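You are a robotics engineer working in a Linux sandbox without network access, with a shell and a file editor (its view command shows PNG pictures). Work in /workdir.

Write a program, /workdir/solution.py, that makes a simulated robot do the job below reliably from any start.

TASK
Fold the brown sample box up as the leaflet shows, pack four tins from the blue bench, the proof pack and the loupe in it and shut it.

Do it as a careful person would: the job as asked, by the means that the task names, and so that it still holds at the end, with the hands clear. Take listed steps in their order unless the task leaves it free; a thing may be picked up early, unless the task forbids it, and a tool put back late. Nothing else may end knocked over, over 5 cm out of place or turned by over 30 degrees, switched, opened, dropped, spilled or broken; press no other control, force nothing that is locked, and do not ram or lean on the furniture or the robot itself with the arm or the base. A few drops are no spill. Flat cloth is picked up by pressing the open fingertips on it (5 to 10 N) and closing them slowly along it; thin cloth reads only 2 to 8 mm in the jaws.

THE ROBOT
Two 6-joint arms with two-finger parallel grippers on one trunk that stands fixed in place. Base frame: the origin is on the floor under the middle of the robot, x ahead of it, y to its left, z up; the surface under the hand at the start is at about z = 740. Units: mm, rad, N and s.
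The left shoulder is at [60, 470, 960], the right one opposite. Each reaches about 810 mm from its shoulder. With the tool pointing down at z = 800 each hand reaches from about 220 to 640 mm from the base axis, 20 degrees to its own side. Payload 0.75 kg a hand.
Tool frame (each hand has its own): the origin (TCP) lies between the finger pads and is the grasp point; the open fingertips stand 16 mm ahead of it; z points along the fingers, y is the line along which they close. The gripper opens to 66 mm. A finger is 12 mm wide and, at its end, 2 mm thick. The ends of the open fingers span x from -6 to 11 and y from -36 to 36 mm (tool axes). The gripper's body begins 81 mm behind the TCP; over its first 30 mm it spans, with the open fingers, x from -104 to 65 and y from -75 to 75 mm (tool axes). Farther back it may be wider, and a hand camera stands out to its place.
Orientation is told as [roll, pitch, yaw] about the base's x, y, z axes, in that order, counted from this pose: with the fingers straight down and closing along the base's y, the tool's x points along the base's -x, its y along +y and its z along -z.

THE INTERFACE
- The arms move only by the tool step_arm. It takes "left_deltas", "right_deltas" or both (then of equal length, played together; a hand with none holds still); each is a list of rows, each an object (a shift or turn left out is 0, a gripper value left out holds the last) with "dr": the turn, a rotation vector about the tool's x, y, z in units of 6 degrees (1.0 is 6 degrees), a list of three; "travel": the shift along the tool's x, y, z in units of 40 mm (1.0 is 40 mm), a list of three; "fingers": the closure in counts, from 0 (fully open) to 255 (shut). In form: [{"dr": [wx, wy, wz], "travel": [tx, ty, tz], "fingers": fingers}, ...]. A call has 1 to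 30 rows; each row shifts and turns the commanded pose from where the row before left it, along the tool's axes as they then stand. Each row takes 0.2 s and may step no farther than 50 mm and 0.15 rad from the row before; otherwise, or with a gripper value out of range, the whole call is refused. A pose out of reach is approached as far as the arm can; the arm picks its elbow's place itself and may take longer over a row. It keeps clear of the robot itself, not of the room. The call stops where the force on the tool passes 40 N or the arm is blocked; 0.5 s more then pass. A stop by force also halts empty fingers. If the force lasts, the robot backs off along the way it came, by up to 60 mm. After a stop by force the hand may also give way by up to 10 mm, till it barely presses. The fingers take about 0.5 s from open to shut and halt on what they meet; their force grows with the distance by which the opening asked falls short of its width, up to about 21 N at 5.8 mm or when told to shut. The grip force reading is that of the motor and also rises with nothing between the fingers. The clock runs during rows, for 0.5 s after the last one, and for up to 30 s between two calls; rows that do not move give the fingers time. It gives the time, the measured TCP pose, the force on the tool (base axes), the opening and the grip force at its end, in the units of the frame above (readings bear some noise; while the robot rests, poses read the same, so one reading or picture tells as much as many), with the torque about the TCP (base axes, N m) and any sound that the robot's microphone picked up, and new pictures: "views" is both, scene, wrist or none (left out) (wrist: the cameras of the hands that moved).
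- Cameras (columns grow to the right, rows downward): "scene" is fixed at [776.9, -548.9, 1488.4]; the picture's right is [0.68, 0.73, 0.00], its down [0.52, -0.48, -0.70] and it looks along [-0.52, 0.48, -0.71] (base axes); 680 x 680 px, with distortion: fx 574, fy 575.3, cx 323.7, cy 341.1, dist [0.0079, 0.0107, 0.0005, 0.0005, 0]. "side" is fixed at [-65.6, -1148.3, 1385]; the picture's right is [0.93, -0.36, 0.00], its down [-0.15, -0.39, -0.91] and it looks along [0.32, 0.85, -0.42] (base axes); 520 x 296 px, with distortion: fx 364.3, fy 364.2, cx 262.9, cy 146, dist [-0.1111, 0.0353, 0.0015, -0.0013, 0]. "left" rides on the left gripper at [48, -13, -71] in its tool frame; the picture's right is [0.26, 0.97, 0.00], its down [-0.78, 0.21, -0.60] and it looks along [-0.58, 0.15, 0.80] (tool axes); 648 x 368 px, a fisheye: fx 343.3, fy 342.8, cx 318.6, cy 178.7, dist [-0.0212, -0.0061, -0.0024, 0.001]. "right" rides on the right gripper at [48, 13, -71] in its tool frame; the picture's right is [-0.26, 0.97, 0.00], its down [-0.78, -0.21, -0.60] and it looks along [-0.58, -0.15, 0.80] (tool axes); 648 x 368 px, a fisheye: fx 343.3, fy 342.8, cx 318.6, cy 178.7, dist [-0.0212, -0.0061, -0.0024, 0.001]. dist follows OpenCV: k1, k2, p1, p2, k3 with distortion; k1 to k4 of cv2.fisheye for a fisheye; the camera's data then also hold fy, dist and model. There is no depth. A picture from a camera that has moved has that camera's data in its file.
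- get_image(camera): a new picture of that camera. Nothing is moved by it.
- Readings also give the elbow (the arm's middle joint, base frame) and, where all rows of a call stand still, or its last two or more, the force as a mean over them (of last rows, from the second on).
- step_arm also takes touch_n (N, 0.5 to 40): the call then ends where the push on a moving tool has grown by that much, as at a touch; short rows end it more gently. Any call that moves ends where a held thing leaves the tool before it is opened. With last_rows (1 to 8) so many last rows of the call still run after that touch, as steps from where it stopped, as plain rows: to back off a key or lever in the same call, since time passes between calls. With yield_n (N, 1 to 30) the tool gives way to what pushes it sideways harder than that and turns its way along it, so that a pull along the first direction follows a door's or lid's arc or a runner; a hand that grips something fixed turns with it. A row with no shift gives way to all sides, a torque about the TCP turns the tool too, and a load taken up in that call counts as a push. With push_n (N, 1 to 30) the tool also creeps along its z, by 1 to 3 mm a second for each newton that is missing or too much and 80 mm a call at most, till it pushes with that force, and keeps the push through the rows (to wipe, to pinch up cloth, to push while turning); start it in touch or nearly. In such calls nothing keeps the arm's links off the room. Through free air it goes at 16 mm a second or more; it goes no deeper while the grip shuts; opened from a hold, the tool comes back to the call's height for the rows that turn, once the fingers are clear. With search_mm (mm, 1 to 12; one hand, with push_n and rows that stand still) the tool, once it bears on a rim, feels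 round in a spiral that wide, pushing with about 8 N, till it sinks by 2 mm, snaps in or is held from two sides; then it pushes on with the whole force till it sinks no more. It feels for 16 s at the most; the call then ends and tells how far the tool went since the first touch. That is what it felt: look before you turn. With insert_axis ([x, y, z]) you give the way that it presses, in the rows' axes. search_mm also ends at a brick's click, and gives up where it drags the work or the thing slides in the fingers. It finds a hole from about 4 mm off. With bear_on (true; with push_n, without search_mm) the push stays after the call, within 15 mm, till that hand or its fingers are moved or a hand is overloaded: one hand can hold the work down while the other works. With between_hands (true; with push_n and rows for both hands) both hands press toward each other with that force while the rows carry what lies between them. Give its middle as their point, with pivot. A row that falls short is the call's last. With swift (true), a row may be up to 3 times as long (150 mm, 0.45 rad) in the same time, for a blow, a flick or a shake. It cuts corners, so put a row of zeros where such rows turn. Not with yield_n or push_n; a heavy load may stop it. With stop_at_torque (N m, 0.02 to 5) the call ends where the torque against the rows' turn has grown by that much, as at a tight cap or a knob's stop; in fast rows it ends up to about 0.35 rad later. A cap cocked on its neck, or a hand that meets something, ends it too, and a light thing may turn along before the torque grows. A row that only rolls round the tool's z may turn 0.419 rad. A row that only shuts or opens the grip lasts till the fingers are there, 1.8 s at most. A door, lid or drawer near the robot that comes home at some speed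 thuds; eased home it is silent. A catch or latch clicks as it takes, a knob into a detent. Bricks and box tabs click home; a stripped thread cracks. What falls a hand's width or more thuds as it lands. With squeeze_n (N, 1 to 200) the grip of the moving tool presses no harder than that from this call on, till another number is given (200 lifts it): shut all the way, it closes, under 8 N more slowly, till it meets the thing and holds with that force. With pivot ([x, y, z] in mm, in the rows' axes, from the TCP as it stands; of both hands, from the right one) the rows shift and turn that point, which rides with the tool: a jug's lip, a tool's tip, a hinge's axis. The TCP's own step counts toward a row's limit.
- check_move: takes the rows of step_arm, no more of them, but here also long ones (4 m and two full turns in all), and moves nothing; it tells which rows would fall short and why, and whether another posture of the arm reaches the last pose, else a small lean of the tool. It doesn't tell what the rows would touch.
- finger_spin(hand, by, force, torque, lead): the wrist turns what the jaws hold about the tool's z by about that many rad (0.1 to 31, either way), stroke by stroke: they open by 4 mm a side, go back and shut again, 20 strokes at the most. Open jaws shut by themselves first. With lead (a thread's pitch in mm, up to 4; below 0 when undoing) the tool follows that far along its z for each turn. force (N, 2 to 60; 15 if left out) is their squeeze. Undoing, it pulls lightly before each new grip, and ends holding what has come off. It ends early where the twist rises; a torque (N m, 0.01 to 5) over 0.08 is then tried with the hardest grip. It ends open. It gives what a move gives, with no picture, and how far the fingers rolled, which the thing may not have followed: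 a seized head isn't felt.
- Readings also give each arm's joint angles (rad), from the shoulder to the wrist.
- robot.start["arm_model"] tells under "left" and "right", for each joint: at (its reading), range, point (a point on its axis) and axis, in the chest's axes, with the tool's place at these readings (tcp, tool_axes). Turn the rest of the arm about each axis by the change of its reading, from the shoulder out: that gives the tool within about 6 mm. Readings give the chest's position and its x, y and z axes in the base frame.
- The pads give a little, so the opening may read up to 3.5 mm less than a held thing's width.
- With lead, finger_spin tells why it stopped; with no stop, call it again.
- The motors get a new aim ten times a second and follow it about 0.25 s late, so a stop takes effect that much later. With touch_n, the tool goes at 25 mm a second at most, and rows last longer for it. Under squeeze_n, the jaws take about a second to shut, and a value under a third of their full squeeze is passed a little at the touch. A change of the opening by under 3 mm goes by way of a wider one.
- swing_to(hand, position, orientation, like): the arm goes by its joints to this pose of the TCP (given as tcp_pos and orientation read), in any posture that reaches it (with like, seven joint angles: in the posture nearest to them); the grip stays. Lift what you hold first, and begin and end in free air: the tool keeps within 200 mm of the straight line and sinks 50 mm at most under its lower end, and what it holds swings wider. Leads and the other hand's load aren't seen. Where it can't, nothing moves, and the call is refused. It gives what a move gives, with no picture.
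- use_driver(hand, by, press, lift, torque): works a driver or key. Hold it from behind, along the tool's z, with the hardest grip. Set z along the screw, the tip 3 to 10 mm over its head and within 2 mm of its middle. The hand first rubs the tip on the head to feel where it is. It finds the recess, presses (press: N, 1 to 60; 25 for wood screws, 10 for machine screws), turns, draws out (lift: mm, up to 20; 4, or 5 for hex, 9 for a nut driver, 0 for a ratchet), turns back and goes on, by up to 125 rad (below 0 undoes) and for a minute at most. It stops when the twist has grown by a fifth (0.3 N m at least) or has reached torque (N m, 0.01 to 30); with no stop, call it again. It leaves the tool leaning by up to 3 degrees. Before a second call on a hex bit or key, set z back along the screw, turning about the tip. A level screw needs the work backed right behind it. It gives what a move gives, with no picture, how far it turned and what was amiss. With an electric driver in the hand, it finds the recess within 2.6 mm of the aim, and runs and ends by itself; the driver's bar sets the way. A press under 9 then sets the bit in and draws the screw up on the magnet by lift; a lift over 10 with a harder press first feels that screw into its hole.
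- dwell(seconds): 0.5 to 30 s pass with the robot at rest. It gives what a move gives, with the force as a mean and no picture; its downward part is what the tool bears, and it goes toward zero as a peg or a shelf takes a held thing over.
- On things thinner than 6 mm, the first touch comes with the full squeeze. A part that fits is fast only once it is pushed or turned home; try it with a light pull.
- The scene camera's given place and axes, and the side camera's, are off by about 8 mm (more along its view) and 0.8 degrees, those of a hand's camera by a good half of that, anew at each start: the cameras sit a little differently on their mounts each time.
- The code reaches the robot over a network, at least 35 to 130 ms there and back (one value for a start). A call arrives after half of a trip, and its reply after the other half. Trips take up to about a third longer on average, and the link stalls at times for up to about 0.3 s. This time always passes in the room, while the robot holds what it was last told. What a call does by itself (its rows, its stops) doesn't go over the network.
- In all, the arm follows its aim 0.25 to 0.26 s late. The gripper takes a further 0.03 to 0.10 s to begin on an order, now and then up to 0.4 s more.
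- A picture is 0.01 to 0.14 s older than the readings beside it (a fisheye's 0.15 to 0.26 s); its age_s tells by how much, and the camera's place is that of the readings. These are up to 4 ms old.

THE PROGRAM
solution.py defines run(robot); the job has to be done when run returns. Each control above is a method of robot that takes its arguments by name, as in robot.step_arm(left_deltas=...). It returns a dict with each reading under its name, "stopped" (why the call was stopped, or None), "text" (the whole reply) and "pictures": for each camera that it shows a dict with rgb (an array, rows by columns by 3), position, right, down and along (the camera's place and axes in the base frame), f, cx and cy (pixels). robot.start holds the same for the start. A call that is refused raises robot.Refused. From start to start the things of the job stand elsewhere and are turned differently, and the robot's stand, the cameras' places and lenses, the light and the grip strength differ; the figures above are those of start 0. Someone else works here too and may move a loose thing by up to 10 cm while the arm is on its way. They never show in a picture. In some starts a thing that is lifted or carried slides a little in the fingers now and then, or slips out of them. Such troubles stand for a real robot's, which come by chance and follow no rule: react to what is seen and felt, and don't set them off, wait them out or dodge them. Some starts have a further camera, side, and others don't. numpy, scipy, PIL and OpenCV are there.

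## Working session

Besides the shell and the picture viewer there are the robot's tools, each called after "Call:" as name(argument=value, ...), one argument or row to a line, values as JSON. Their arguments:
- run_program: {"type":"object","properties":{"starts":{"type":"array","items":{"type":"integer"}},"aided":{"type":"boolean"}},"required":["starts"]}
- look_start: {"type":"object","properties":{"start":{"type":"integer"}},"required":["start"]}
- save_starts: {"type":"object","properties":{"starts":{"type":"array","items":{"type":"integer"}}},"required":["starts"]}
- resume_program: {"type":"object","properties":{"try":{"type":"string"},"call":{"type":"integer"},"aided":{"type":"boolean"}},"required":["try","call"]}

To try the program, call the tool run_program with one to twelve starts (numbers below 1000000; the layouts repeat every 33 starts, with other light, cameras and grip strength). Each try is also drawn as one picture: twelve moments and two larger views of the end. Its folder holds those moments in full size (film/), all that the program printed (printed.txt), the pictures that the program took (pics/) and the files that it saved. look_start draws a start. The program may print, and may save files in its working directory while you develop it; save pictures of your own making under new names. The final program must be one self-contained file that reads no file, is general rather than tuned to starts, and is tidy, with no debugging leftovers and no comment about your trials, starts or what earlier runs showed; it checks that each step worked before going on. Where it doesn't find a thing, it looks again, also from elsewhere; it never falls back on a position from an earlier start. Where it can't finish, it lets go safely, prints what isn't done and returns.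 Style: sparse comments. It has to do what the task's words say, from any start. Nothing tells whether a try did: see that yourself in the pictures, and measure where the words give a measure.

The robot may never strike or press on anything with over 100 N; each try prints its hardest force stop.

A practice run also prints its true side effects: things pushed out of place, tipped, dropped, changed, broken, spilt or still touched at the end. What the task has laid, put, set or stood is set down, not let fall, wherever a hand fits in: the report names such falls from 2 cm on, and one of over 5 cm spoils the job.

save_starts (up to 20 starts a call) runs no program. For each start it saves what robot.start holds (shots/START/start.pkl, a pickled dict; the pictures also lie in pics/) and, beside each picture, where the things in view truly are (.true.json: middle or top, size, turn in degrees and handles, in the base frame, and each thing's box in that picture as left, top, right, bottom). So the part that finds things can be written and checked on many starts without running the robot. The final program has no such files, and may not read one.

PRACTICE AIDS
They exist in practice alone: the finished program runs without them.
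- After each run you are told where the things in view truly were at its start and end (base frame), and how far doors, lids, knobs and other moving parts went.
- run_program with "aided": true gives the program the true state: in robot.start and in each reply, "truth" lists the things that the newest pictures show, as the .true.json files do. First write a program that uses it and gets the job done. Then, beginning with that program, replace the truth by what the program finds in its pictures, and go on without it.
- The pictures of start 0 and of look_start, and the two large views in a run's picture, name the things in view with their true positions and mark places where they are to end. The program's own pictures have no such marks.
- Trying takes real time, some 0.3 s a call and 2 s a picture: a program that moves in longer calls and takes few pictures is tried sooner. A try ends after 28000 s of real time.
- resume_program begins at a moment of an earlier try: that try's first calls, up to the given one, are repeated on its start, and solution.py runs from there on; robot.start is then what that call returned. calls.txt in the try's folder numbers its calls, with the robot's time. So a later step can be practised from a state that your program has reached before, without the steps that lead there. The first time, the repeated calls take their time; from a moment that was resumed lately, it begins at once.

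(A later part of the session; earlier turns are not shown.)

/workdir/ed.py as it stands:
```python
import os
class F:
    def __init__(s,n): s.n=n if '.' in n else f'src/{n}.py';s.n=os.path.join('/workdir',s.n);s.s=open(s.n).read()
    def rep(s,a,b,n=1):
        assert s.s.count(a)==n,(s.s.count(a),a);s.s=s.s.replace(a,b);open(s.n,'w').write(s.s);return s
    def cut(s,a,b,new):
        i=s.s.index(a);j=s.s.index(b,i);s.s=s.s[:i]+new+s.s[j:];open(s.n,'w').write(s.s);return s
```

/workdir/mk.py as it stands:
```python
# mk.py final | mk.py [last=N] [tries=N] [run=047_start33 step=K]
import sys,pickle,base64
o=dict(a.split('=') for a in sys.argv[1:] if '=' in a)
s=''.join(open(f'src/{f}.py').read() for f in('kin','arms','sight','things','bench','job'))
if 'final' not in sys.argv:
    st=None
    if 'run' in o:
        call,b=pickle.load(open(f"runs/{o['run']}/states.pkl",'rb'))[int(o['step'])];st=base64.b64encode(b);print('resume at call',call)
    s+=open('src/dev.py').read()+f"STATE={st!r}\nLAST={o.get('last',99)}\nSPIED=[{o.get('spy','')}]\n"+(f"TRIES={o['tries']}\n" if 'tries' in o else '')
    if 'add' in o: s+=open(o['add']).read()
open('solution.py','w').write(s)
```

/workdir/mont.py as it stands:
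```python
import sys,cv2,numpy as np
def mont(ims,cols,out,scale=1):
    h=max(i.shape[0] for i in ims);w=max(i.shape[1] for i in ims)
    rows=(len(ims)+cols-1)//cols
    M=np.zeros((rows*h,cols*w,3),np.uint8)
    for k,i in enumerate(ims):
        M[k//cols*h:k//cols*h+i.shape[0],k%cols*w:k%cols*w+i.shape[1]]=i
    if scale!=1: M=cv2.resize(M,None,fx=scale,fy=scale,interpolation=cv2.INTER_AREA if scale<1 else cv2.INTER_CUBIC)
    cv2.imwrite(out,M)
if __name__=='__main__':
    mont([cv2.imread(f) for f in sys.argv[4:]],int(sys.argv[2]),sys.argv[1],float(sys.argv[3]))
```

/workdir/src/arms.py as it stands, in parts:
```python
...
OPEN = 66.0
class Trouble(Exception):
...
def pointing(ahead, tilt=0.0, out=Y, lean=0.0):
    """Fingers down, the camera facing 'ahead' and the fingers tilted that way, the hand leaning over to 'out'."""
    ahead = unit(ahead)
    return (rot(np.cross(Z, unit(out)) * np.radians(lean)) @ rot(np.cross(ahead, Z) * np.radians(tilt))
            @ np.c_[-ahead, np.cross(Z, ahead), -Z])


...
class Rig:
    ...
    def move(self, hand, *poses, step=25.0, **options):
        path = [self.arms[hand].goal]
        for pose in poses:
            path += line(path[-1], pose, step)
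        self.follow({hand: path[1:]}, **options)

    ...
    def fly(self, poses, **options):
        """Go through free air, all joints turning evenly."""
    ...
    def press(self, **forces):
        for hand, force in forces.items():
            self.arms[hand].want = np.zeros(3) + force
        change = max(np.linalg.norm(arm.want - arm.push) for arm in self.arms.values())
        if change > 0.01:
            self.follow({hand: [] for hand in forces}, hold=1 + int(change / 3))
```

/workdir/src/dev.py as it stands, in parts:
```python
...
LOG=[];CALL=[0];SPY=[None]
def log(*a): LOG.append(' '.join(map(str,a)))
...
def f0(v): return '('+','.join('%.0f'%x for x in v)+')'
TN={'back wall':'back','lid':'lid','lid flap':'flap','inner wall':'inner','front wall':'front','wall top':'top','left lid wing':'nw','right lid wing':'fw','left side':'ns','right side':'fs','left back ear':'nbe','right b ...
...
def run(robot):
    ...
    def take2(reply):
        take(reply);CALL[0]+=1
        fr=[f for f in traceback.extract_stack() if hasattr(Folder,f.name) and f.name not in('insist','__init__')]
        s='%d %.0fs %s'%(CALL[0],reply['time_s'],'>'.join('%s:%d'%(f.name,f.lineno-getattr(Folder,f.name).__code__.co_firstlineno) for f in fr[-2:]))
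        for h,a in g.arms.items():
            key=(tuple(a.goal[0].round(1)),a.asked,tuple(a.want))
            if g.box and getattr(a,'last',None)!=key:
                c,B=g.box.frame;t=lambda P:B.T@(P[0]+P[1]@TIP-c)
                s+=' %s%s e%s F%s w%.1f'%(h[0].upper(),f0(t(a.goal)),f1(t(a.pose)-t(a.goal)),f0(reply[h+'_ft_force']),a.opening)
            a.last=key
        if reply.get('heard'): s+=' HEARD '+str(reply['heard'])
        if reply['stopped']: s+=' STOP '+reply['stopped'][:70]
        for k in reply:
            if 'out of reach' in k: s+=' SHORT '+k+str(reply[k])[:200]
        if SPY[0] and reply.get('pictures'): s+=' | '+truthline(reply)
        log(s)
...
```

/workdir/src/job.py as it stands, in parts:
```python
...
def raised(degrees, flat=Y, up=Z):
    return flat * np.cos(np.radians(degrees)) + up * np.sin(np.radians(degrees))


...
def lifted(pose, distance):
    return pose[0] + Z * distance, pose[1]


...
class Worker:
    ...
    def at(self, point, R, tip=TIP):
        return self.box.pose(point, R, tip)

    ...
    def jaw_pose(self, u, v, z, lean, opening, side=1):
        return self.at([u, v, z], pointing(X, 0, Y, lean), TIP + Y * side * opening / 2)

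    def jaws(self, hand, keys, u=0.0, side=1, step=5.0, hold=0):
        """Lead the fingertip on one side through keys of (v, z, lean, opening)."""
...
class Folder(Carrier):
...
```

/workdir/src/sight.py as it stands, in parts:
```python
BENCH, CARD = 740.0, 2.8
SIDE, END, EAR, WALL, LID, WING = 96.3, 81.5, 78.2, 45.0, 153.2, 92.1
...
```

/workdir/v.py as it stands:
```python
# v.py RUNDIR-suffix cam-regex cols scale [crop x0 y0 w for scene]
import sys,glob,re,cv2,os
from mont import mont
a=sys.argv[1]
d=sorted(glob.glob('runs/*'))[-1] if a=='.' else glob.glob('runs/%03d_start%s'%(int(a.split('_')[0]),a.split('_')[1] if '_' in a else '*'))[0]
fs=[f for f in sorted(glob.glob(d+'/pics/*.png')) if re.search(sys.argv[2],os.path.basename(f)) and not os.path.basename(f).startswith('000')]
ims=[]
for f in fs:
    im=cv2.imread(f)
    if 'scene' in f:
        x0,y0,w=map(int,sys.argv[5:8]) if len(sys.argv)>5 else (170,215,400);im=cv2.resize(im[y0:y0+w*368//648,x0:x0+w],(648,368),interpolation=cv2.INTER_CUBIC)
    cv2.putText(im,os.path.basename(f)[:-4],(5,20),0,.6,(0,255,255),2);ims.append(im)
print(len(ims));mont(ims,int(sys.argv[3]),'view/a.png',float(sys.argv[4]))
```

```bash
cd /workdir
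cat > lg.sh <<'E'
# sh lg.sh 55_100 FROM TO [width]
d=$(ls -d runs/0*${1%_*}_start${1#*_} | tail -1)
awk "/STEP $2 /,/$3/" $d/log.txt | sed -E 's/ (fbe|nbe)=[0-9]+//g; s/roll_inner_wall/riw/; s/raise_front/rf/; s/lock_front:[0-9]+>//; s/>jaws:7//; s/ 741 / /; s/ t0//' | grep -vE '^[0-9]+ [0-9]+s [a-z_:>0-9]+( \|.*)?$' | cut -c1-${4:-170}
E
for s in 105 101; do echo == $s; sh lg.sh 55_$s 9 TROUBLE; done; echo == 100; sh lg.sh 55_100 8 'TROUBLE it does not' | grep -v retreat
```

```text
== 105
STEP 9 roll the inner wall over call 257
258 610s riw:13 R(-0,-166,101) e(0.9,0.8,0.2) F(-5,-5,3) w65.6 | box 368 4 y0 front=36 fs=67 ns=68 top=46
259 611s riw:14 R(-0,-166,56) e(1.4,-0.1,0.6) F(2,1,4) w65.6 | box 368 4 y0 ffe=58 front=36 nfe=60 top=46
260 617s riw:15 R(-0,-78,37) e(4.4,-2.6,7.6) F(-14,-18,19) w64.6 | box 369 4 y0 ffe=112 front=92 inner=20 nfe=108 top=61
261 623s riw:17 R(-0,-77,7) e(4.5,3.5,5.6) F(8,9,-0) w16.7 | box 369 5 y0 ffe=89 front=89 inner=88 nfe=89 top=80
262 624s riw:20 R(-0,-77,7) e(4.8,0.2,5.7) F(2,2,-1) w8.2 | box 369 5 y1 ffe=90 front=90 inner=109 nfe=90 top=71
263 625s riw:22 R(-0,-77,7) e(4.7,0.2,5.7) F(4,3,-0) w40.1 | box 369 5 y1 ffe=90 front=90 inner=108 nfe=90 top=70
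264 627s riw:25 R(-0,-83,90) e(1.0,0.6,-1.3) F(0,0,-7) w66.0 | box 369 5 y1 ffe=90 front=90 inner=108 nfe=90 top=70
265 630s seat_tabs:3 R(-0,-77,74) e(2.1,0.2,-1.4) F(-7,-11,1) w0.0 | box 369 5 y1 ffe=90 front=90 inner=108 nfe=90 top=70
266 632s seat_tabs:4 R(0,-77,56) e(1.3,0.2,-0.5) F(2,3,4) w0.0 | box 369 5 y1 ffe=90 front=90 inner=108 nfe=90 top=70
270 635s seat_tabs:6 R(0,-77,49) e(1.1,1.0,1.8) F(2,2,5) w0.0 | box 369 5 y1 ffe=90 front=90 inner=108 nfe=90 top=70
271 637s seat_tabs:8 R(0,-77,49) e(0.5,0.5,0.3) F(1,2,12) w0.0 | box 369 5 y1 ffe=90 front=90 inner=107 nfe=90 top=70
272 638s seat_tabs:8 R(0,-77,49) e(0.6,0.6,0.3) F(4,4,19) w0.0 | box 369 5 y1 ffe=90 front=90 inner=107 nfe=90 top=70
273 640s seat_tabs:8 R(0,-77,49) e(0.7,0.4,0.3) F(2,2,28) w0.0 | box 369 5 y1 ffe=90 front=90 inner=107 nfe=90 top=70
274 642s seat_tabs:10 R(0,-77,49) e(0.5,0.6,0.3) F(-5,-7,5) w0.0 | box 369 5 y1 ffe=90 front=90 inner=107 nfe=90 top=70
275 642s seat_tabs:11 R(0,-77,94) e(0.6,1.7,0.6) F(0,1,-6) w0.0 | box 369 5 y1 ffe=90 front=90 inner=107 nfe=90 top=70
276 644s seat_tabs:3 R(-50,-77,74) e(1.2,1.8,-0.3) F(8,14,-4) w0.0 | box 369 5 y1 front=90 inner=107 nfe=90 ns=90 top=70
277 645s seat_tabs:4 R(-50,-77,56) e(1.1,1.2,-0.4) F(0,2,4) w0.0 | box 369 5 y1 front=90 inner=107 nfe=90 ns=90 top=70
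279 647s seat_tabs:6 R(-50,-77,49) e(-0.1,-0.5,0.5) F(0,-0,6) w0.0 | box 369 5 y1 front=90 inner=107 nfe=90 ns=90 top=70
280 648s seat_tabs:8 R(-50,-77,49) e(0.0,-0.5,0.4) F(2,2,15) w0.0 | box 369 5 y1 front=90 inner=107 nfe=90 ns=90 top=70
281 650s seat_tabs:8 R(-50,-77,49) e(0.1,-0.6,0.3) F(4,5,23) w0.0 | box 369 5 y1 front=90 inner=107 nfe=90 ns=90 top=70
282 651s seat_tabs:8 R(-50,-77,49) e(0.2,-0.7,0.3) F(4,3,33) w0.0 | box 369 5 y1 front=90 inner=106 nfe=90 ns=90 top=70
283 653s seat_tabs:10 R(-50,-77,49) e(0.0,-0.5,0.4) F(-1,-2,7) w0.0 | box 369 5 y1 front=90 inner=106 nfe=90 ns=90 top=70
284 654s seat_tabs:11 R(-50,-77,94) e(-0.7,-1.2,-0.9) F(1,0,-7) w0.0 | box 369 5 y1 front=90 fs=88 inner=106 nfe=90 top=70
285 656s seat_tabs:3 R(50,-77,74) e(1.9,-2.3,-1.5) F(-11,-13,0) w0.0 | box 369 5 y1 ffe=90 front=90 fs=88 inner=106 top=70
286 657s seat_tabs:4 R(50,-77,56) e(3.0,-1.3,0.2) F(2,3,5) w0.0 | box 369 5 y1 ffe=90 front=90 fs=88 inner=106 top=70
290 660s seat_tabs:6 R(50,-77,49) e(1.0,0.3,2.0) F(1,3,4) w0.0 | box 369 5 y1 ffe=90 front=90 fs=88 inner=106 top=70
291 662s seat_tabs:8 R(50,-77,49) e(0.4,-0.2,0.2) F(1,1,11) w0.0 | box 369 5 y1 ffe=90 front=90 fs=88 inner=106 top=70
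292 663s seat_tabs:8 R(50,-77,49) e(0.5,-0.3,0.1) F(5,5,20) w0.0 | box 369 5 y1 ffe=90 front=90 fs=88 inner=106 top=70
293 665s seat_tabs:8 R(50,-77,49) e(0.6,-0.4,0.1) F(-9,-10,26) w0.0 | box 369 5 y1 ffe=90 front=90 fs=88 inner=106 top=70
294 667s seat_tabs:10 R(50,-77,49) e(0.4,-0.1,0.2) F(-5,-3,5) w0.0 | box 369 5 y1 ffe=90 front=90 fs=88 inner=106 top=70
295 668s seat_tabs:11 R(50,-77,94) e(0.4,-0.2,1.0) F(-0,0,-8) w0.0 | box 369 5 y1 ffe=90 front=90 fs=88 inner=106 top=70
296 671s locate:2>look:2 R(-12,-297,219) e(2.3,2.0,1.4) F(11,5,0) w66.0 | box 369 5 y1 fs=88 inner=106 ns=90 top=70
  LOC (369.0,7.8,0.8) ffe=90 front=94 fs=88 inner=90 nfe=90 ns=89 top=90 mis 0.059 [207, 229]
  TRU box 369 5 y1 fs=88 inner=106 ns=90 top=70
  TROUBLE its tabs are not in their slots
== 101
STEP 9 roll the inner wall over call 322
323 671s riw:13 R(-0,-169,101) e(-0.3,1.6,0.4) F(1,0,4) w65.8 | box 363 -4 y0 front=35 fs=67 inner=4 ns=68 top=45
324 672s riw:14 R(-0,-169,56) e(-0.0,2.0,1.6) F(3,1,4) w65.8 | box 363 -4 y0 ffe=58 front=35 inner=4 nfe=60 top=45
325 678s riw:15 R(-0,-78,37) e(3.6,-1.1,7.3) F(-13,-18,17) w64.0 | box 364 -4 y0 ffe=109 front=92 inner=24 nfe=107 top=60
326 682s riw:17 R(-0,-77,7) e(4.0,9.7,13.3) F(7,11,-0) w31.8 STOP stopped in row 18 (right hand): the held thing left the tool; the comm | box 364 -4 y0 ffe=90 front=90 i
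330 687s riw:20 R(-0,-77,7) e(6.1,7.6,8.2) F(12,15,-1) w20.6 | box 364 -1 y0 ffe=90 front=89 inner=67 nfe=90 top=93
331 690s riw:22 R(-0,-77,7) e(4.7,8.8,8.3) F(2,4,1) w23.8 | box 364 -1 y0 ffe=90 front=88 inner=61 nfe=90 top=95
332 692s riw:20 R(-0,-77,7) e(4.6,7.6,8.3) F(-5,-5,1) w20.6 | box 364 -1 y0 ffe=90 front=89 inner=66 nfe=90 top=94
333 693s riw:22 R(-0,-77,7) e(3.7,9.1,8.6) F(-3,-3,-1) w24.8 | box 364 -1 y0 ffe=90 front=88 inner=61 nfe=90 top=93
334 695s riw:20 R(-0,-77,7) e(3.9,7.8,8.8) F(3,5,4) w20.6 | box 364 -1 y0 ffe=90 front=89 inner=64 nfe=90 top=95
335 696s riw:22 R(-0,-77,7) e(2.7,9.2,9.1) F(-5,-3,0) w24.5 | box 364 -1 y0 ffe=90 front=88 inner=61 nfe=90 top=94
336 698s riw:25 R(-0,-83,90) e(0.9,1.0,-2.1) F(0,1,-6) w66.1 | box 364 -1 y0 ffe=81 front=49 inner=36 nfe=83 top=56
  TROUBLE it does not close on the ears
== 100
STEP 8 raise the front wall call 408
409 821s grab:4>let_go:2 L(1,66,7) e(0.3,-2.9,1.8) F(-2,2,2) w40.0
410 822s grab:4>let_go:6 L(1,66,87) e(-1.4,-0.1,-0.8) F(2,-3,-7) w40.0
411 824s grab_side:1>grab:5 L(-98,35,80) e(-1.5,-0.8,-2.2) F(-5,10,0) w40.0
412 826s grab_side:1>grab:6 L(-98,35,27) e(-0.8,0.4,-1.1) F(1,-0,4) w40.0
416 830s grab:8>clamp:1 L(-98,35,27) e(0.7,0.8,-0.4) F(5,-9,1) w1.7
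417 832s rf:14>tip_box:4 L(-86,35,73) e(0.9,1.2,-0.9) F(-6,7,1) w1.7
418 835s rf:15 R(-0,-168,88) e(-1.0,-0.5,0.5) F(2,0,3) w65.8
419 837s rf:16 R(-0,-168,36) e(-0.4,-0.5,1.6) F(-6,-4,4) w65.8
421 840s rf:18 R(-0,-136,29) e(-1.9,0.5,-0.2) F(-5,-5,5) w65.8
422 842s rf:20>tip_box:4 L(-98,35,27) e(2.7,-0.7,0.5) F(2,-3,4) w1.7
423 844s pin:3>let_go:4 L(-98,35,27) e(3.2,-0.1,0.4) F(-1,2,0) w37.8
424 845s pin:3>let_go:6 L(-98,35,84) e(0.3,0.6,0.1) F(0,-0,-8) w37.8
425 847s rf:21>pin:5 L(-0,64,84) e(1.4,0.7,1.2) F(2,-1,4) w37.8
426 849s rf:21>pin:7 L(-0,64,15) e(0.0,1.8,-2.4) F(-4,5,5) w37.8
430 852s rf:21>pin:9 L(-0,64,7) e(0.5,-0.6,1.8) F(-5,3,6) w37.8
431 854s rf:21>pin:10 L(-0,64,7) e(3.5,-0.8,0.0) F(-1,1,24) w37.8
432 858s rf:23 R(-0,-71,78) e(-1.9,5.2,-0.1) F(-8,-12,1) w66.1
433 860s rf:25 R(-0,-52,91) e(-1.1,1.9,-0.1) F(-8,-12,-1) w66.1
434 862s rf:26 R(-0,-80,42) e(1.1,20.2,27.1) F(3,3,-1) w40.0 STOP stopped in row 8 (right hand): the force on the tool passed its limit 
  TROUBLE stopped in row 8 (right hand): the force on the tool passed its limit at 40 N (the readings are from after the stop); the commanded pose is now the measured one
  LOC (361.7,32.3,0.0) ffe=62 front=40 fs=69 nfe=59 ns=71 top=27 mis 0.019 [263, 245, 214]
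  TRU box 369 38 y1
STEP 9 roll the inner wall over call 443
445 883s grab_side:1>grab:5 R(-98,-35,80) e(-2.7,2.3,-1.8) F(-5,-10,3) w37.8 | box 369 38 y1 ffe=65 front=43 nfe=67 ns=70
446 885s grab_side:1>grab:6 R(-98,-35,27) e(-2.5,1.8,-1.4) F(0,2,4) w37.8 | box 369 38 y1 ffe=65 front=43 nfe=67 ns=70
450 888s grab:8>clamp:1 R(-98,-35,27) e(4.0,3.3,4.2) F(-2,-3,4) w2.0 | box 371 38 y0 ffe=58 front=34 nfe=82 ns=87
451 891s riw:8>haul:7 R(-92,-77,27) e(0.3,4.6,4.9) F(6,11,-4) w2.0 | box 372 0 742 y2 ffe=58 front=34 nfe=84 ns=89
452 892s look:1>let_go:4 R(-98,-35,27) e(1.5,1.2,3.3) F(4,8,-4) w37.8 | box 372 0 742 y2 ffe=58 front=34 nfe=77 ns=84
453 894s look:1>let_go:6 R(-98,-35,84) e(2.2,-0.9,0.3) F(-0,0,-7) w37.8 | box 372 0 742 y2 ffe=58 front=34 nfe=77 ns=84
454 897s locate:2>look:2 R(-8,-280,219) e(-0.1,0.4,-0.7) F(10,4,-1) w65.8 | box 372 0 742 y2 front=34
  LOC (365.9,-6.3,1.6) ffe=60 front=20 fs=70 nfe=62 ns=83 top=28 mis 0.009 [292, 294, 326]
  TRU box 372 0 742 y2 front=34
455 900s riw:11>pin:5 L(0,64,84) e(-1.3,0.4,1.4) F(1,-1,4) w39.8 | box 372 0 742 y2 front=34 fs=68 nfe=77 ns=84
456 902s riw:11>pin:7 L(-0,64,15) e(-0.8,0.4,-0.7) F(-6,5,6) w39.8 | box 372 0 742 y2 fs=68 nfe=77 ns=84
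457 903s riw:11>pin:9 L(-0,64,7) e(0.5,-0.9,0.8) F(-4,5,7) w39.8 | box 372 0 y2 front=34 fs=68 nfe=77 ns=84
458 905s riw:11>pin:10 L(-0,64,7) e(3.3,-2.5,-0.0) F(-1,2,26) w39.8 | box 372 0 y2 front=34 fs=68 nfe=77 ns=84
459 909s riw:13 R(-0,-195,81) e(-0.1,0.8,0.0) F(1,0,4) w65.8 | box 372 0 y2 front=34 fs=68 ns=84
460 910s riw:14 R(-0,-195,36) e(-1.6,1.5,0.5) F(1,1,5) w65.8 | box 372 0 y2 front=34 fs=68 ns=84
461 917s riw:15 R(-0,-81,59) e(4.2,-3.9,1.6) F(-2,-5,9) w65.5 | box 376 4 y4 ffe=109 front=97 inner=12 nfe=124 top=24
462 918s riw:15 R(-0,-78,37) e(4.2,2.1,10.0) F(-10,-13,18) w65.5 | box 376 4 y4 ffe=125 front=98 inner=13 nfe=124 top=51
463 921s riw:17 R(-0,-77,7) e(6.0,14.5,44.4) F(2,2,4) w44.2 STOP stopped in row 11 (right hand): the force on the tool passed its limit | box 376 5 y5 ffe=130 front=98 in
  TROUBLE stopped in row 11 (right hand): the force on the tool passed its limit at 40 N (the readings are from after the stop); the commanded pose is now the measured on
  LOC (364.7,35.3,2.2) ffe=63 front=60 fs=76 nfe=64 ns=76 top=25 mis 0.014 [261, 289, 291]
  TRU box 372 41 742 y3
474 944s grab_side:1>grab:5 R(-98,-35,80) e(-1.2,1.3,-3.0) F(-5,-10,3) w38.1 | box 372 41 742 y3 ffe=78 front=55 nfe=78 ns=76 top=33
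475 945s grab_side:1>grab:6 R(-98,-35,27) e(-2.1,1.0,-0.9) F(2,1,4) w38.1 | box 372 41 742 y3 ffe=78 front=55 nfe=78 ns=76 top=33
479 949s grab:8>clamp:1 R(-98,-35,27) e(1.2,1.1,1.5) F(-1,-2,-0) w1.7 | box 370 40 742 y3 ffe=77 front=53 nfe=87 ns=90 top=33
480 952s riw:8>haul:7 R(-98,-77,27) e(1.5,1.5,1.9) F(5,11,-4) w1.7 | box 373 -3 742 y1 ffe=77 front=53 nfe=87 ns=90 top=33
481 953s look:1>let_go:4 R(-98,-35,27) e(1.6,1.5,1.9) F(6,11,-5) w37.8 | box 373 -3 742 y1 ffe=77 front=53 nfe=85 ns=86 top=33
482 954s look:1>let_go:6 R(-98,-35,84) e(3.3,0.5,0.9) F(1,1,-7) w37.8 | box 373 -3 742 y1 ffe=77 front=53 nfe=85 ns=86 top=33
483 957s locate:2>look:2 R(-8,-280,219) e(1.2,0.3,0.2) F(10,5,-1) w65.8 | box 373 -3 742 y1 front=53 top=33
  LOC (365.8,-8.7,0.6) ffe=67 front=58 fs=76 nfe=63 ns=86 top=25 mis 0.013 [296, 303, 329]
  TRU box 373 -3 742 y1 front=53 top=33
484 961s riw:11>pin:5 L(-0,64,84) e(-0.4,-0.0,-0.1) F(1,-1,5) w39.8 | box 373 -3 742 y1 front=53 fs=76 nfe=85 ns=86
485 962s riw:11>pin:7 L(-0,64,15) e(-0.9,0.5,0.5) F(-5,5,6) w39.8 | box 373 -3 742 y1 front=53 fs=76 nfe=85 ns=86
486 964s riw:11>pin:9 L(-0,64,7) e(-1.3,-1.3,0.6) F(-6,5,6) w39.8 | box 373 -3 y1 front=53 fs=76 nfe=85 ns=86
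487 966s riw:11>pin:10 L(-0,64,7) e(2.3,-1.8,0.1) F(-4,4,28) w39.8 | box 373 -3 y1 front=53 fs=76 nfe=85 ns=86
488 969s riw:13 R(-0,-154,113) e(0.1,-0.1,1.1) F(-6,-4,3) w65.8 | box 373 -3 y1 front=53 fs=76 ns=86 top=33
489 970s riw:14 R(-0,-154,68) e(-0.6,0.5,-1.1) F(3,2,4) w65.8 | box 373 -3 y1 ffe=77 front=53 nfe=85 top=33
490 976s riw:15 R(-0,-78,37) e(2.3,0.3,2.9) F(-7,-7,8) w65.8 | box 374 -3 y1 ffe=98 front=91 inner=12 nfe=96 top=76
491 980s riw:17 R(-0,-77,7) e(3.7,11.3,11.9) F(2,3,0) w32.2 STOP stopped in row 18 (right hand): the held thing left the tool; the comm | box 374 -3 y1 ffe=90 front=90 in
495 985s riw:20 R(-0,-77,7) e(4.7,8.4,9.0) F(9,13,-1) w19.3 | box 374 0 y1 ffe=90 front=89 inner=68 nfe=90 top=92
496 986s riw:22 R(-0,-77,7) e(2.9,6.8,7.5) F(9,12,-2) w24.9 | box 374 0 y1 ffe=90 front=89 inner=66 nfe=90 top=94
497 987s riw:20 R(-0,-77,7) e(2.6,6.9,8.0) F(5,7,-0) w18.5 | box 374 -1 y1 ffe=90 front=88 inner=73 nfe=90 top=89
498 989s riw:22 R(-0,-77,7) e(2.0,6.3,8.2) F(2,5,-1) w24.9 | box 374 -1 y1 ffe=90 front=88 inner=70 nfe=90 top=89
499 990s riw:20 R(-0,-77,7) e(1.9,5.8,8.8) F(6,8,2) w16.8 | box 374 -1 y1 ffe=90 front=88 inner=82 nfe=90 top=83
500 992s riw:22 R(-0,-77,7) e(1.0,5.8,9.0) F(-3,-1,-0) w24.4 | box 374 -1 y1 ffe=90 front=88 inner=77 nfe=90 top=82
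501 993s riw:25 R(-0,-83,90) e(0.5,-0.3,-1.8) F(0,2,-7) w65.8 | box 374 -1 y1 ffe=83 front=55 inner=42 nfe=85 top=55
  TROUBLE it does not close on the ears
```

```bash
cd /workdir && grep -E '^(43[5-9]|44[0-3]) ' runs/055_start100/log.txt | cut -c1-170; ls runs/055_start100/film; python3 - <<'E'
from ed import F
d=F('dev')
d.rep("'%s=%.0f'%(TN.get(t['name'][17:],t['name']),t['now'])","'%s=%.*f'%(TN.get(t['name'][17:],t['name']),DIG[0],t['now'])")
d.rep("LOG=[];","DIG=[0];LOG=[];")
E
cat > exp/r2.py <<'E'
def roll(self):
    def behind(front, off=0):
        _, v, z = [0, -END - off, CARD / 2] + 45.4 * raised(front, -Y) + 37 * raised(front + fold + 14 - off, -Y)
        return v, z, -15, OPEN
    DIG[0]=1
    arm, first, fold = self.arms['right'], self.box['front'], self.box['top'] + self.box['inner']
    self.rig.fly({'right': lifted(self.jaw_pose(0, *behind(first, 14)), 45)}, opening=OPEN)
    self.jaws('right', [behind(first, 14)], step=12)
    self.jaws('right', [*map(behind, np.linspace(first, max(first, 125 - fold), 5)),
                        (-53, 60, -15, OPEN), (-48, 53, -15, OPEN), (-46, 46, -15, OPEN)])
    arm.want=-5*Z
    self.jaws('right', [(-44, 41, -11, 54), (-43, 36, -8, 43), (-47, 26, -4, 38), (-53, 16, 0, 31),
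                        (-55, 9, 0, 27)], step=3,hold=2)
    arm.want=-2*Z
    self.jaws('right', [(-72,9,0,11)],step=2.5)
    self.rig.move('right', opening=0, hold=3)
    for f in (8,14,20,26):
        arm.want=-f*Z
        self.rig.move('right', hold=4)
    self.rig.press(right=0)
    self.rig.move('right', opening=40, hold=3)
Folder.lock_front=roll
E
python3 mk.py run=055_start105 step=9 last=10 tries=1 spy=9 add=exp/r2.py
```

```text
435 863s look_again:2>retreat:6 L(4,63,7) e(1.0,-0.2,0.3) F(2,-2,4) w51.8 R(1,-60,69) e(0.5,-2.8,-1.6) F(1,1,4) w40.0
436 866s look_again:2>retreat:11 L(-16,134,187) e(-0.8,0.5,-1.6) F(1,-2,-7) w51.8
437 869s look_again:2>retreat:12 L(-0,298,219) e(-0.1,-0.3,0.3) F(1,0,-6) w65.8
438 870s look_again:2>retreat:13
439 871s look_again:2>retreat:6 R(1,-60,69) e(-1.8,-3.7,-4.2) F(-8,-10,1) w53.8
440 873s look_again:2>retreat:11 R(-9,-79,184) e(0.7,-1.4,-0.1) F(1,2,-6) w53.8
441 876s look_again:2>retreat:12 R(-2,-281,219) e(0.0,1.8,0.4) F(10,5,1) w65.8
442 877s look_again:2>retreat:13
443 878s locate:2>look:2
00_0s.png
01_903s.png
02_945s.png
03_980s.png
04_1002s.png
05_1015s.png
06_1023s.png
07_1028s.png
08_1036s.png
09_1042s.png
10_1045s.png
11_1049s.png
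resume at call 257
```

Call:
resume_program(
  try="055_start105",
  call=257,
  aided=true,
)

```text
start 105: the program ran to its end; ended at 633 s after 12 calls; force stops 0; side effects: ink box is still touched; picture: runs/056_start105/film.png
truly, at the start (base frame, mm): brown sample box middle [395.0, 62.0, 741.0], turned -11.0 degrees; tin middle [562.0, 471.0, 749.0], turned 85.0 degrees; brown sample box inside top [395.0, 63.0, 743.0], turned -11.0 degrees; tin middle [488.0, 460.0, 749.0], turned -28.0 degrees; tin middle [361.0, -196.0, 749.0], turned 87.0 degrees; tin middle [554.0, -180.0, 749.0], turned -7.0 degrees; proof pack middle [437.0, -246.0, 749.0], turned 16.0 degrees; loupe middle [391.0, 458.0, 749.0], turned 125.0 degrees; brown sample box left front ear middle [257.0, -19.0, 741.0], turned to -0.0 degrees (shut 90.0, open 0.0); brown sample box inner wall middle [364.0, -91.0, 741.0], turned to 0.0 degrees (shut 90.0, open 0.0); brown sample box wall top middle [369.0, -66.0, 741.0], turned to -0.0 degrees (shut 90.0, open 0.0); brown sample box front wall middle [374.0, -41.0, 741.0], turned to -0.0 degrees (shut 90.0, open 0.0); brown sample box left side middle [278.0, 85.0, 741.0], turned to 0.0 degrees (shut 90.0, open 0.0); brown sample box lid middle [435.0, 261.0, 741.0], turned to 0.0 degrees (shut 90.0, open 0.0); brown sample box left lid wing middle [329.0, 285.0, 741.0], turned to 0.0 degrees (shut 90.0, open 0.0); brown sample box lid flap middle [454.0, 353.0, 741.0], turned to 0.0 degrees (shut 90.0, open 0.0)
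truly, at the end (base frame, mm): brown sample box middle [368.0, 4.0, 741.0], turned 0.0 degrees; tin middle [362.0, -260.0, 749.0], turned 88.0 degrees; brown sample box inside top [368.0, 6.0, 743.0], turned 0.0 degrees; tin middle [488.0, 460.0, 749.0], turned -28.0 degrees; tin middle [562.0, 471.0, 749.0], turned 85.0 degrees; tin middle [554.0, -180.0, 749.0], turned -7.0 degrees; proof pack middle [437.0, -246.0, 749.0], turned 16.0 degrees; loupe middle [391.0, 458.0, 749.0], turned 125.0 degrees; brown sample box front wall middle [368.0, -77.0, 764.0], turned to 89.6 degrees (shut 90.0, open 0.0); brown sample box inner wall middle [368.0, -70.0, 766.0], turned to 104.3 degrees (shut 90.0, open 0.0); brown sample box wall top middle [368.0, -74.0, 787.0], turned to 74.4 degrees (shut 90.0, open 0.0); brown sample box back wall middle [368.0, 109.0, 742.0], turned to 0.8 degrees (shut 90.0, open 0.0); brown sample box right front ear middle [436.0, -74.0, 764.0], turned to 89.6 degrees (shut 90.0, open 0.0); brown sample box right back ear middle [439.0, 84.0, 764.0], turned to 86.8 degrees (shut 90.0, open 0.0); brown sample box left front ear middle [300.0, -74.0, 764.0], turned to 89.6 degrees (shut 90.0, open 0.0); brown sample box left back ear middle [297.0, 85.0, 764.0], turned to 85.1 degrees (shut 90.0, open 0.0)
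truly, parts that move: brown sample box left front ear turns from 90 (shut) to 0 (open) degrees: -0 at the start, -30.3 to 109.9 on the way, 89.6 at the end; brown sample box inner wall turns from 90 (shut) to 0 (open) degrees: 0 at the start, 0 to 110.4 on the way, 104.3 at the end; brown sample box wall top turns from 90 (shut) to 0 (open) degrees: -0 at the start, -0 to 97.3 on the way, 74.4 at the end; brown sample box front wall turns from 90 (shut) to 0 (open) degrees: -0 at the start, -0 to 92.1 on the way, 89.6 at the end; brown sample box left side turns from 90 (shut) to 0 (open) degrees: 0 at the start, 0 to 147.2 on the way, 68.4 at the end; brown sample box lid turns from 90 (shut) to 0 (open) degrees: 0 at the start, -0.5 to 0.1 on the way, -0.5 at the end; brown sample box left lid wing turns from 90 (shut) to 0 (open) degrees: 0 at the start, 0 to 1.4 on the way, 1.1 at the end; brown sample box lid flap turns from 90 (shut) to 0 (open) degrees: 0 at the start, 0 to 0 on the way, 0 at the end
END OK 633 s
```

```bash
cd /workdir && sh lg.sh 56_105 9 XXX 200
```

```text
STEP 9 roll the inner wall over call 257
258 609s  R(-0,-166,101) e(0.6,1.0,-0.6) F(-8,-7,2) w65.6 | box 368 4 y0.8 front=35.8 fs=67.0.1 ns=68.4 top=46.3
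259 610s jaws:7 R(-0,-166,56) e(0.9,0.4,-0.5) F(2,1,5) w65.6 | box 368 4 y0.8 ffe=58.4 front=35.8.1 nfe=59.7 top=46.3
260 616s jaws:7 R(-0,-78,37) e(5.7,-0.4,7.1) F(-9,-12,14) w64.9 | box 368 4 y0.8 ffe=109.8 front=92.1 inner=13.9.1 nfe=108.3 top=66.4
261 620s jaws:7 R(-0,-68,9) e(0.1,-1.4,-4.6) F(-3,-5,6) w27.5 | box 368 4 y0.8 ffe=89.5 front=88.5 inner=58.1.1 nfe=89.5 top=97.3
262 622s jaws:7 R(-0,-77,9) e(0.5,1.3,-4.2) F(12,16,-9) w11.9 | box 369 5 742 y0.8 ffe=89.6 front=89.5 inner=105.7.1 nfe=89.6 top=70.1
263 623s  R(-0,-77,9) e(0.6,-0.2,-4.6) F(12,16,-8) w8.2 | box 369 5 y0.8 ffe=89.6 front=90.0 inner=110.4.1 nfe=89.6 top=69.7
264 625s  R(-0,-77,9) e(0.6,-0.3,-4.6) F(10,14,-3) w8.2 | box 369 5 y0.8 ffe=89.6 front=90.0 inner=110.3.1 nfe=89.6 top=69.8
265 626s  R(-0,-77,9) e(0.6,-0.4,-4.6) F(4,6,2) w8.2 | box 369 5 y0.8 ffe=89.6 front=90.0 inner=110.2.1 nfe=89.6 top=69.9
266 628s  R(-0,-77,9) e(0.6,-0.6,-4.6) F(7,8,8) w8.2 | box 369 5 y0.8 ffe=89.6 front=90.0 inner=109.9.1 nfe=89.6 top=70.2
267 629s  R(-0,-77,9) e(0.7,-0.8,-4.6) F(11,13,15) w8.2 | box 369 5 y0.8 ffe=89.6 front=89.9 inner=108.3.1 nfe=89.6 top=71.9
268 631s  R(-0,-77,9) e(-0.6,-0.7,-3.7) F(7,9,-10) w8.2 | box 368 4 742 y0.8 ffe=89.6 front=89.8 inner=107.3.1 nfe=89.6 top=73.0
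269 633s  R(-0,-77,9) e(0.1,-0.8,-2.4) F(4,6,-7) w40.5 | box 368 4 y0.8 ffe=89.6 front=89.6 inner=104.4.1 nfe=89.6 top=74.4
```

```bash
cd /workdir && sed -i 's/ (fbe|nbe)=\[0-9\]+/ (fbe|nbe)=[0-9.]+/' lg.sh && python3 - <<'E'
from ed import F
r=F('exp/r2.py')
r.rep("    for f in (8,14,20,26):","""    self.rig.move('right', opening=16, hold=2)
    self.rig.press(right=0)
    self.rig.move('right', self.at([0,-78,25],pointing(X)),step=8,hold=1)
    self.rig.move('right', opening=0, hold=3)
    for f in (8,14,20,26):""")
r.rep("arm.want=-5*Z","arm.want=-4*Z")
E
python3 mk.py run=055_start105 step=9 last=10 tries=1 spy=9 add=exp/r2.py
```

```text
resume at call 257
```

Call:
resume_program(
  try="055_start105",
  call=257,
  aided=true,
)

```text
start 105: the program ran to its end; ended at 633 s after 13 calls; force stops 1, the hardest at 40 N; side effects: ink box front is still touched; ink box inner is still touched; picture: runs/057_start105/film.png
truly, at the start (base frame, mm): brown sample box middle [395.0, 62.0, 741.0], turned -11.0 degrees; tin middle [562.0, 471.0, 749.0], turned 85.0 degrees; brown sample box inside top [395.0, 63.0, 743.0], turned -11.0 degrees; tin middle [488.0, 460.0, 749.0], turned -28.0 degrees; tin middle [361.0, -196.0, 749.0], turned 87.0 degrees; tin middle [554.0, -180.0, 749.0], turned -7.0 degrees; proof pack middle [437.0, -246.0, 749.0], turned 16.0 degrees; loupe middle [391.0, 458.0, 749.0], turned 125.0 degrees; brown sample box left front ear middle [257.0, -19.0, 741.0], turned to -0.0 degrees (shut 90.0, open 0.0); brown sample box inner wall middle [364.0, -91.0, 741.0], turned to 0.0 degrees (shut 90.0, open 0.0); brown sample box wall top middle [369.0, -66.0, 741.0], turned to -0.0 degrees (shut 90.0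, open 0.0); brown sample box front wall middle [374.0, -41.0, 741.0], turned to -0.0 degrees (shut 90.0, open 0.0); brown sample box left side middle [278.0, 85.0, 741.0], turned to 0.0 degrees (shut 90.0, open 0.0); brown sample box lid middle [435.0, 261.0, 741.0], turned to 0.0 degrees (shut 90.0, open 0.0); brown sample box left lid wing middle [329.0, 285.0, 741.0], turned to 0.0 degrees (shut 90.0, open 0.0); brown sample box lid flap middle [454.0, 353.0, 741.0], turned to 0.0 degrees (shut 90.0, open 0.0)
truly, at the end (base frame, mm): brown sample box middle [369.0, 5.0, 741.0], turned 0.0 degrees; tin middle [362.0, -260.0, 749.0], turned 88.0 degrees; brown sample box inside top [369.0, 7.0, 743.0], turned 0.0 degrees; tin middle [488.0, 460.0, 749.0], turned -28.0 degrees; tin middle [562.0, 471.0, 749.0], turned 85.0 degrees; tin middle [554.0, -180.0, 749.0], turned -7.0 degrees; proof pack middle [437.0, -246.0, 749.0], turned 16.0 degrees; loupe middle [391.0, 458.0, 749.0], turned 125.0 degrees; brown sample box wall top middle [369.0, -73.0, 788.0], turned to 70.1 degrees (shut 90.0, open 0.0); brown sample box inner wall middle [369.0, -70.0, 767.0], turned to 110.0 degrees (shut 90.0, open 0.0); brown sample box front wall middle [369.0, -77.0, 764.0], turned to 90.0 degrees (shut 90.0, open 0.0); brown sample box back wall middle [368.0, 109.0, 742.0], turned to 0.4 degrees (shut 90.0, open 0.0); brown sample box right front ear middle [437.0, -73.0, 764.0], turned to 89.6 degrees (shut 90.0, open 0.0); brown sample box right back ear middle [440.0, 85.0, 764.0], turned to 86.8 degrees (shut 90.0, open 0.0); brown sample box left front ear middle [301.0, -74.0, 764.0], turned to 89.6 degrees (shut 90.0, open 0.0); brown sample box left back ear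 middle [297.0, 85.0, 764.0], turned to 85.1 degrees (shut 90.0, open 0.0)
truly, parts that move: brown sample box left front ear turns from 90 (shut) to 0 (open) degrees: -0 at the start, -0 to 107.7 on the way, 89.6 at the end; brown sample box inner wall turns from 90 (shut) to 0 (open) degrees: 0 at the start, 0 to 110 on the way, 110 at the end; brown sample box wall top turns from 90 (shut) to 0 (open) degrees: -0 at the start, -0 to 96.5 on the way, 70.1 at the end; brown sample box front wall turns from 90 (shut) to 0 (open) degrees: -0 at the start, -0 to 92.5 on the way, 90 at the end; brown sample box left side turns from 90 (shut) to 0 (open) degrees: 0 at the start, 0 to 68.4 on the way, 68.4 at the end; brown sample box lid turns from 90 (shut) to 0 (open) degrees: 0 at the start, -0.5 to 0 on the way, -0.5 at the end; brown sample box left lid wing turns from 90 (shut) to 0 (open) degrees: 0 at the start, 0 to 0 on the way, 0 at the end; brown sample box lid flap turns from 90 (shut) to 0 (open) degrees: 0 at the start, 0 to 0 on the way, 0 at the end
Could not roll the inner wall over: stopped in row 1 (left hand): the force on the tool passed its limit at 40 N (the readings are from after the stop); the commanded pose is now the measured one
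FAILED 9 roll the inner wall over
```

```bash
cd /workdir && sh lg.sh 57_105 9 XXX 200 | tail -12; cat > exp/r3.py <<'E'
_j=Folder.jaws
def jaws(self,hand,keys,*a,**k):
    keys=list(keys)
    if keys[0]==(-85,60,-5,40):
        SPY[0]='both';DIG[0]=1
        for t in (.01,.2,.4,.6,.8,1):
            _j(self,hand,[tuple(np.array((-84.4, 85.6, -10, OPEN))*(1-t)+np.array(keys[0])*t)],side=-1)
        for t in (.3,.6,1):
            _j(self,hand,[tuple(np.array(keys[0])*(1-t)+np.array(keys[1])*t)],side=-1)
        raise Trouble('end')
    _j(self,hand,keys,*a,**k)
Folder.jaws=jaws
E
python3 mk.py run=055_start100 step=8 last=9 tries=1 add=exp/r3.py
```

```text
STEP 9 roll the inner wall over call 257
258 609s  R(-0,-166,101) e(-0.5,0.8,-0.4) F(-8,-6,2) w65.6 | box 368 4 y0 front=35.8 fs=67.0 ns=68.4 top=46.3
259 610s jaws:7 R(-0,-166,56) e(0.5,1.0,-0.2) F(2,1,5) w65.6 | box 368 4 y0 ffe=58.4 front=35.8 nfe=59.7 top=46.3
260 616s jaws:7 R(-0,-78,37) e(4.6,-2.7,7.6) F(-14,-19,19) w64.6 | box 369 4 y0 ffe=110.9 front=92.5 inner=19.0 nfe=107.7 top=60.8
261 621s jaws:7 R(-0,-68,9) e(-1.5,-0.7,-5.9) F(-0,-0,1) w30.6 STOP stopped in row 17 (right hand): the held thing left the tool; the comm | box 369 4 y0 ffe=89.5 front=88.4 inner=56.1 nfe=89.5 top=96
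265 626s jaws:7 R(-0,-77,9) e(-2.4,5.0,-3.0) F(12,18,-9) w16.7 | box 369 6 743 y0 t1 ffe=89.5 front=88.7 inner=93.0 nfe=89.5 top=76.3
266 627s  R(-0,-77,9) e(-1.8,1.0,-5.0) F(10,17,-10) w8.5 | box 369 6 y0 ffe=89.6 front=90.0 inner=109.6 nfe=89.6 top=70.5
267 629s  R(-0,-77,9) e(-1.6,1.2,-5.1) F(3,3,0) w16.3 | box 369 6 y0 ffe=89.6 front=89.7 inner=108.7 nfe=89.6 top=69.7
268 630s  R(-0,-77,9) e(-0.8,-1.0,-3.3) F(4,6,-7) w16.3 | box 369 6 y0 ffe=89.6 front=89.8 inner=108.8 nfe=89.6 top=69.6
269 632s  R(-0,-78,25) e(0.0,-0.2,-1.3) F(8,9,-8) w16.3 | box 369 6 y0 ffe=89.6 front=89.8 inner=108.7 nfe=89.6 top=69.6
270 633s  R(-0,-78,25) e(-0.5,0.3,-1.0) F(5,7,0) w8.2 STOP stopped in row 1 (left hand): the force on the tool passed its limit a | box 369 5 y0 ffe=89.6 front=90.0 inner=110.0 nfe=89.6 top=70.1
  TROUBLE stopped in row 1 (left hand): the force on the tool passed its limit at 40 N (the readings are from after the stop); the commanded pose is now the measured one
resume at call 408
```

Call:
resume_program(
  try="055_start100",
  call=408,
  aided=true,
)

```text
start 100: the program ran to its end; ended at 867 s after 31 calls; force stops 0; side effects: ink box is still touched; ink box front is still touched; ink box roll is still touched; ink box inner is still touched; picture: runs/058_start100/film.png
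truly, at the start (base frame, mm): brown sample box middle [375.0, -132.0, 741.0], turned 1.0 degrees; tin middle [449.0, -370.0, 749.0], turned 19.0 degrees; brown sample box inside top [375.0, -130.0, 743.0], turned 1.0 degrees; tin middle [448.0, 247.0, 749.0], turned -13.0 degrees; tin middle [377.0, -361.0, 749.0], turned 73.0 degrees; tin middle [561.0, 218.0, 749.0], turned 127.0 degrees; proof pack middle [320.0, -445.0, 749.0], turned 138.0 degrees; loupe middle [319.0, 249.0, 749.0], turned -85.0 degrees; brown sample box lid middle [372.0, 71.0, 741.0], turned to 0.0 degrees (shut 90.0, open 0.0); brown sample box left lid wing middle [263.0, 73.0, 741.0], turned to 0.0 degrees (shut 90.0, open 0.0); brown sample box lid flap middle [371.0, 166.0, 741.0], turned to 0.0 degrees (shut 90.0, open 0.0); brown sample box back wall middle [374.0, -28.0, 741.0], turned to -0.0 degrees (shut 90.0, open 0.0); brown sample box right lid wing middle [482.0, 76.0, 741.0], turned to 0.0 degrees (shut 90.0, open 0.0); brown sample box left back ear middle [255.0, -30.0, 741.0], turned to 0.0 degrees (shut 90.0, open 0.0); brown sample box inner wall middle [377.0, -288.0, 741.0], turned to 0.0 degrees (shut 90.0, open 0.0); brown sample box wall top middle [377.0, -262.0, 741.0], turned to -0.0 degrees (shut 90.0, open 0.0)
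truly, at the end (base frame, mm): brown sample box middle [370.0, -1.0, 741.0], turned 2.0 degrees; tin middle [493.0, 304.0, 749.0], turned -13.0 degrees; brown sample box inside top [370.0, 0.0, 743.0], turned 2.0 degrees; tin middle [561.0, 218.0, 749.0], turned 127.0 degrees; tin middle [377.0, -361.0, 749.0], turned 73.0 degrees; proof pack middle [320.0, -445.0, 749.0], turned 138.0 degrees; loupe middle [271.0, 339.0, 749.0], turned -84.0 degrees; tin middle [449.0, -370.0, 749.0], turned 19.0 degrees; brown sample box wall top middle [372.0, -84.0, 790.0], turned to 1.0 degrees (shut 90.0, open 0.0); brown sample box inner wall middle [372.0, -83.0, 815.0], turned to 1.3 degrees (shut 90.0, open 0.0); brown sample box front wall middle [372.0, -83.0, 764.0], turned to 88.8 degrees (shut 90.0, open 0.0); brown sample box back wall middle [367.0, 103.0, 741.0], turned to 0.3 degrees (shut 90.0, open 0.0); brown sample box right back ear middle [449.0, 80.0, 772.0], turned to 87.1 degrees (shut 90.0, open 0.0); brown sample box left front ear middle [294.0, -82.0, 773.0], turned to 89.1 degrees (shut 90.0, open 0.0); brown sample box right front ear middle [451.0, -78.0, 773.0], turned to 89.1 degrees (shut 90.0, open 0.0); brown sample box left back ear middle [287.0, 76.0, 771.0], turned to 88.0 degrees (shut 90.0, open 0.0)
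truly, parts that move: brown sample box lid turns from 90 (shut) to 0 (open) degrees: 0 at the start, -0.2 to 0.1 on the way, -0.2 at the end; brown sample box left lid wing turns from 90 (shut) to 0 (open) degrees: 0 at the start, 0 to 1.4 on the way, 1.1 at the end; brown sample box lid flap turns from 90 (shut) to 0 (open) degrees: 0 at the start, 0 to 0 on the way, 0 at the end; brown sample box back wall turns from 90 (shut) to 0 (open) degrees: -0 at the start, -0.7 to 14.7 on the way, 0.3 at the end; brown sample box right lid wing turns from 90 (shut) to 0 (open) degrees: 0 at the start, 0 to 1.4 on the way, 1.2 at the end; brown sample box left back ear turns from 90 (shut) to 0 (open) degrees: 0 at the start, -26.4 to 153.8 on the way, 88 at the end; brown sample box inner wall turns from 90 (shut) to 0 (open) degrees: 0 at the start, 0 to 6 on the way, 1.3 at the end; brown sample box wall top turns from 90 (shut) to 0 (open) degrees: -0 at the start, -0 to 7.3 on the way, 1 at the end
Could not raise the front wall: end
FAILED 8 raise the front wall
```

```bash
cd /workdir && sh lg.sh 58_100 8 XXX 200 | tail -13; python3 v.py 58_100 'right' 4 0.45
```

```text
428 851s rf:21>pin:10 L(-0,64,7) e(5.0,-1.2,-0.1) F(-3,3,25) w37.8
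429 855s jaws:9>jaws:-866 R(-0,-71,78) e(-2.0,3.5,1.2) F(-8,-11,-1) w66.1
430 857s jaws:9>jaws:-866 R(-0,-52,91) e(0.1,1.4,-0.2) F(-8,-12,-1) w66.1
431 858s jaws:5>jaws:-866 R(-0,-52,91) e(0.1,1.6,0.1) F(-5,-9,1) w66.1 | box 370 -1 y2 ffe=86.9 front=83.8 inner=4.9 nfe=87.0 top=5.8
432 858s jaws:5>jaws:-866 R(-0,-54,85) e(0.2,2.5,2.5) F(-5,-10,2) w61.3 | box 370 -1 y2 ffe=87.2 front=84.6 inner=4.6 nfe=87.4 top=5.5
433 860s jaws:5>jaws:-866 R(-0,-57,79) e(0.3,3.1,2.5) F(-6,-12,2) w55.4 | box 370 -1 y2 ffe=87.9 front=86.0 inner=4.2 nfe=88.0 top=5.0
434 860s jaws:5>jaws:-866 R(-0,-60,73) e(0.8,3.3,2.8) F(-8,-12,3) w50.7 | box 370 -1 y2 ffe=88.1 front=86.5 inner=3.8 nfe=88.2 top=4.5
435 862s jaws:5>jaws:-866 R(-0,-62,67) e(1.1,3.8,2.9) F(-4,-7,4) w45.9 | box 370 -1 y2 ffe=88.3 front=87.0 inner=3.4 nfe=88.4 top=4.0
436 864s jaws:5>jaws:-866 R(-0,-65,62) e(1.4,4.0,2.3) F(-4,-8,3) w40.0 | box 370 -1 y2 ffe=88.9 front=88.5 nfe=89.0 top=2.5
437 865s jaws:7>jaws:-866 R(-0,-70,56) e(1.4,4.3,2.5) F(-4,-8,3) w31.9 | box 370 -1 y2 ffe=88.9 front=88.4 inner=2.0 nfe=89.0 top=3.2
438 866s jaws:7>jaws:-866 R(-0,-74,50) e(1.2,4.4,3.0) F(-5,-8,5) w22.4 | box 370 -1 y2 ffe=89.1 front=88.8 nfe=89.1 top=2.5
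439 867s jaws:7>jaws:-866 R(-0,-80,42) e(1.7,4.1,3.1) F(-6,-11,3) w10.6 | box 370 -1 y2 ffe=89.1 front=88.8 nfe=89.1
  TROUBLE end
10
```

View /workdir/view/a.png

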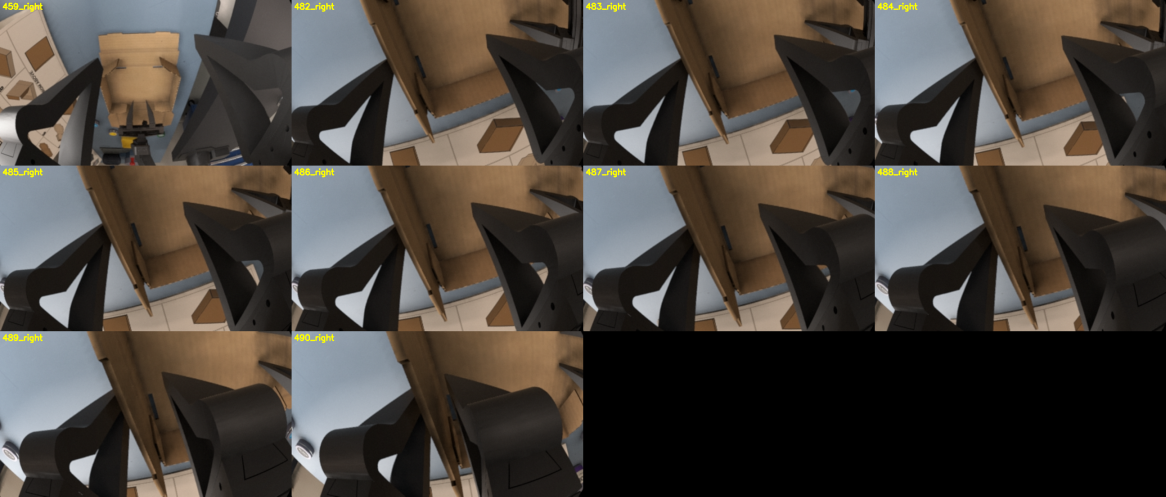

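```bash
cd /workdir && python3 - <<'E'
from ed import F
d=F('dev')
d.rep("            a.last=key\n","            elif np.linalg.norm(reply[h+'_ft_force'])>30: s+=' %s!F%s'%(h[0].upper(),f0(reply[h+'_ft_force']))\n            a.last=key\n")
r=F('exp/r2.py')
r.cut("    self.rig.move('right', opening=16","Folder.lock","""    for f in (10,6,3,1.5):
        self.rig.move('right', hold=4, squeeze_n=f)
    self.rig.press(right=0)
    self.rig.move('right', opening=40, hold=3, squeeze_n=200)
""")
r.rep("arm.want=-2*Z","arm.want=-2*Z;self.arms['left'].want=-10*Z")
E
python3 mk.py run=055_start105 step=9 last=10 tries=1 spy=9 add=exp/r2.py
```

```text
resume at call 257
```

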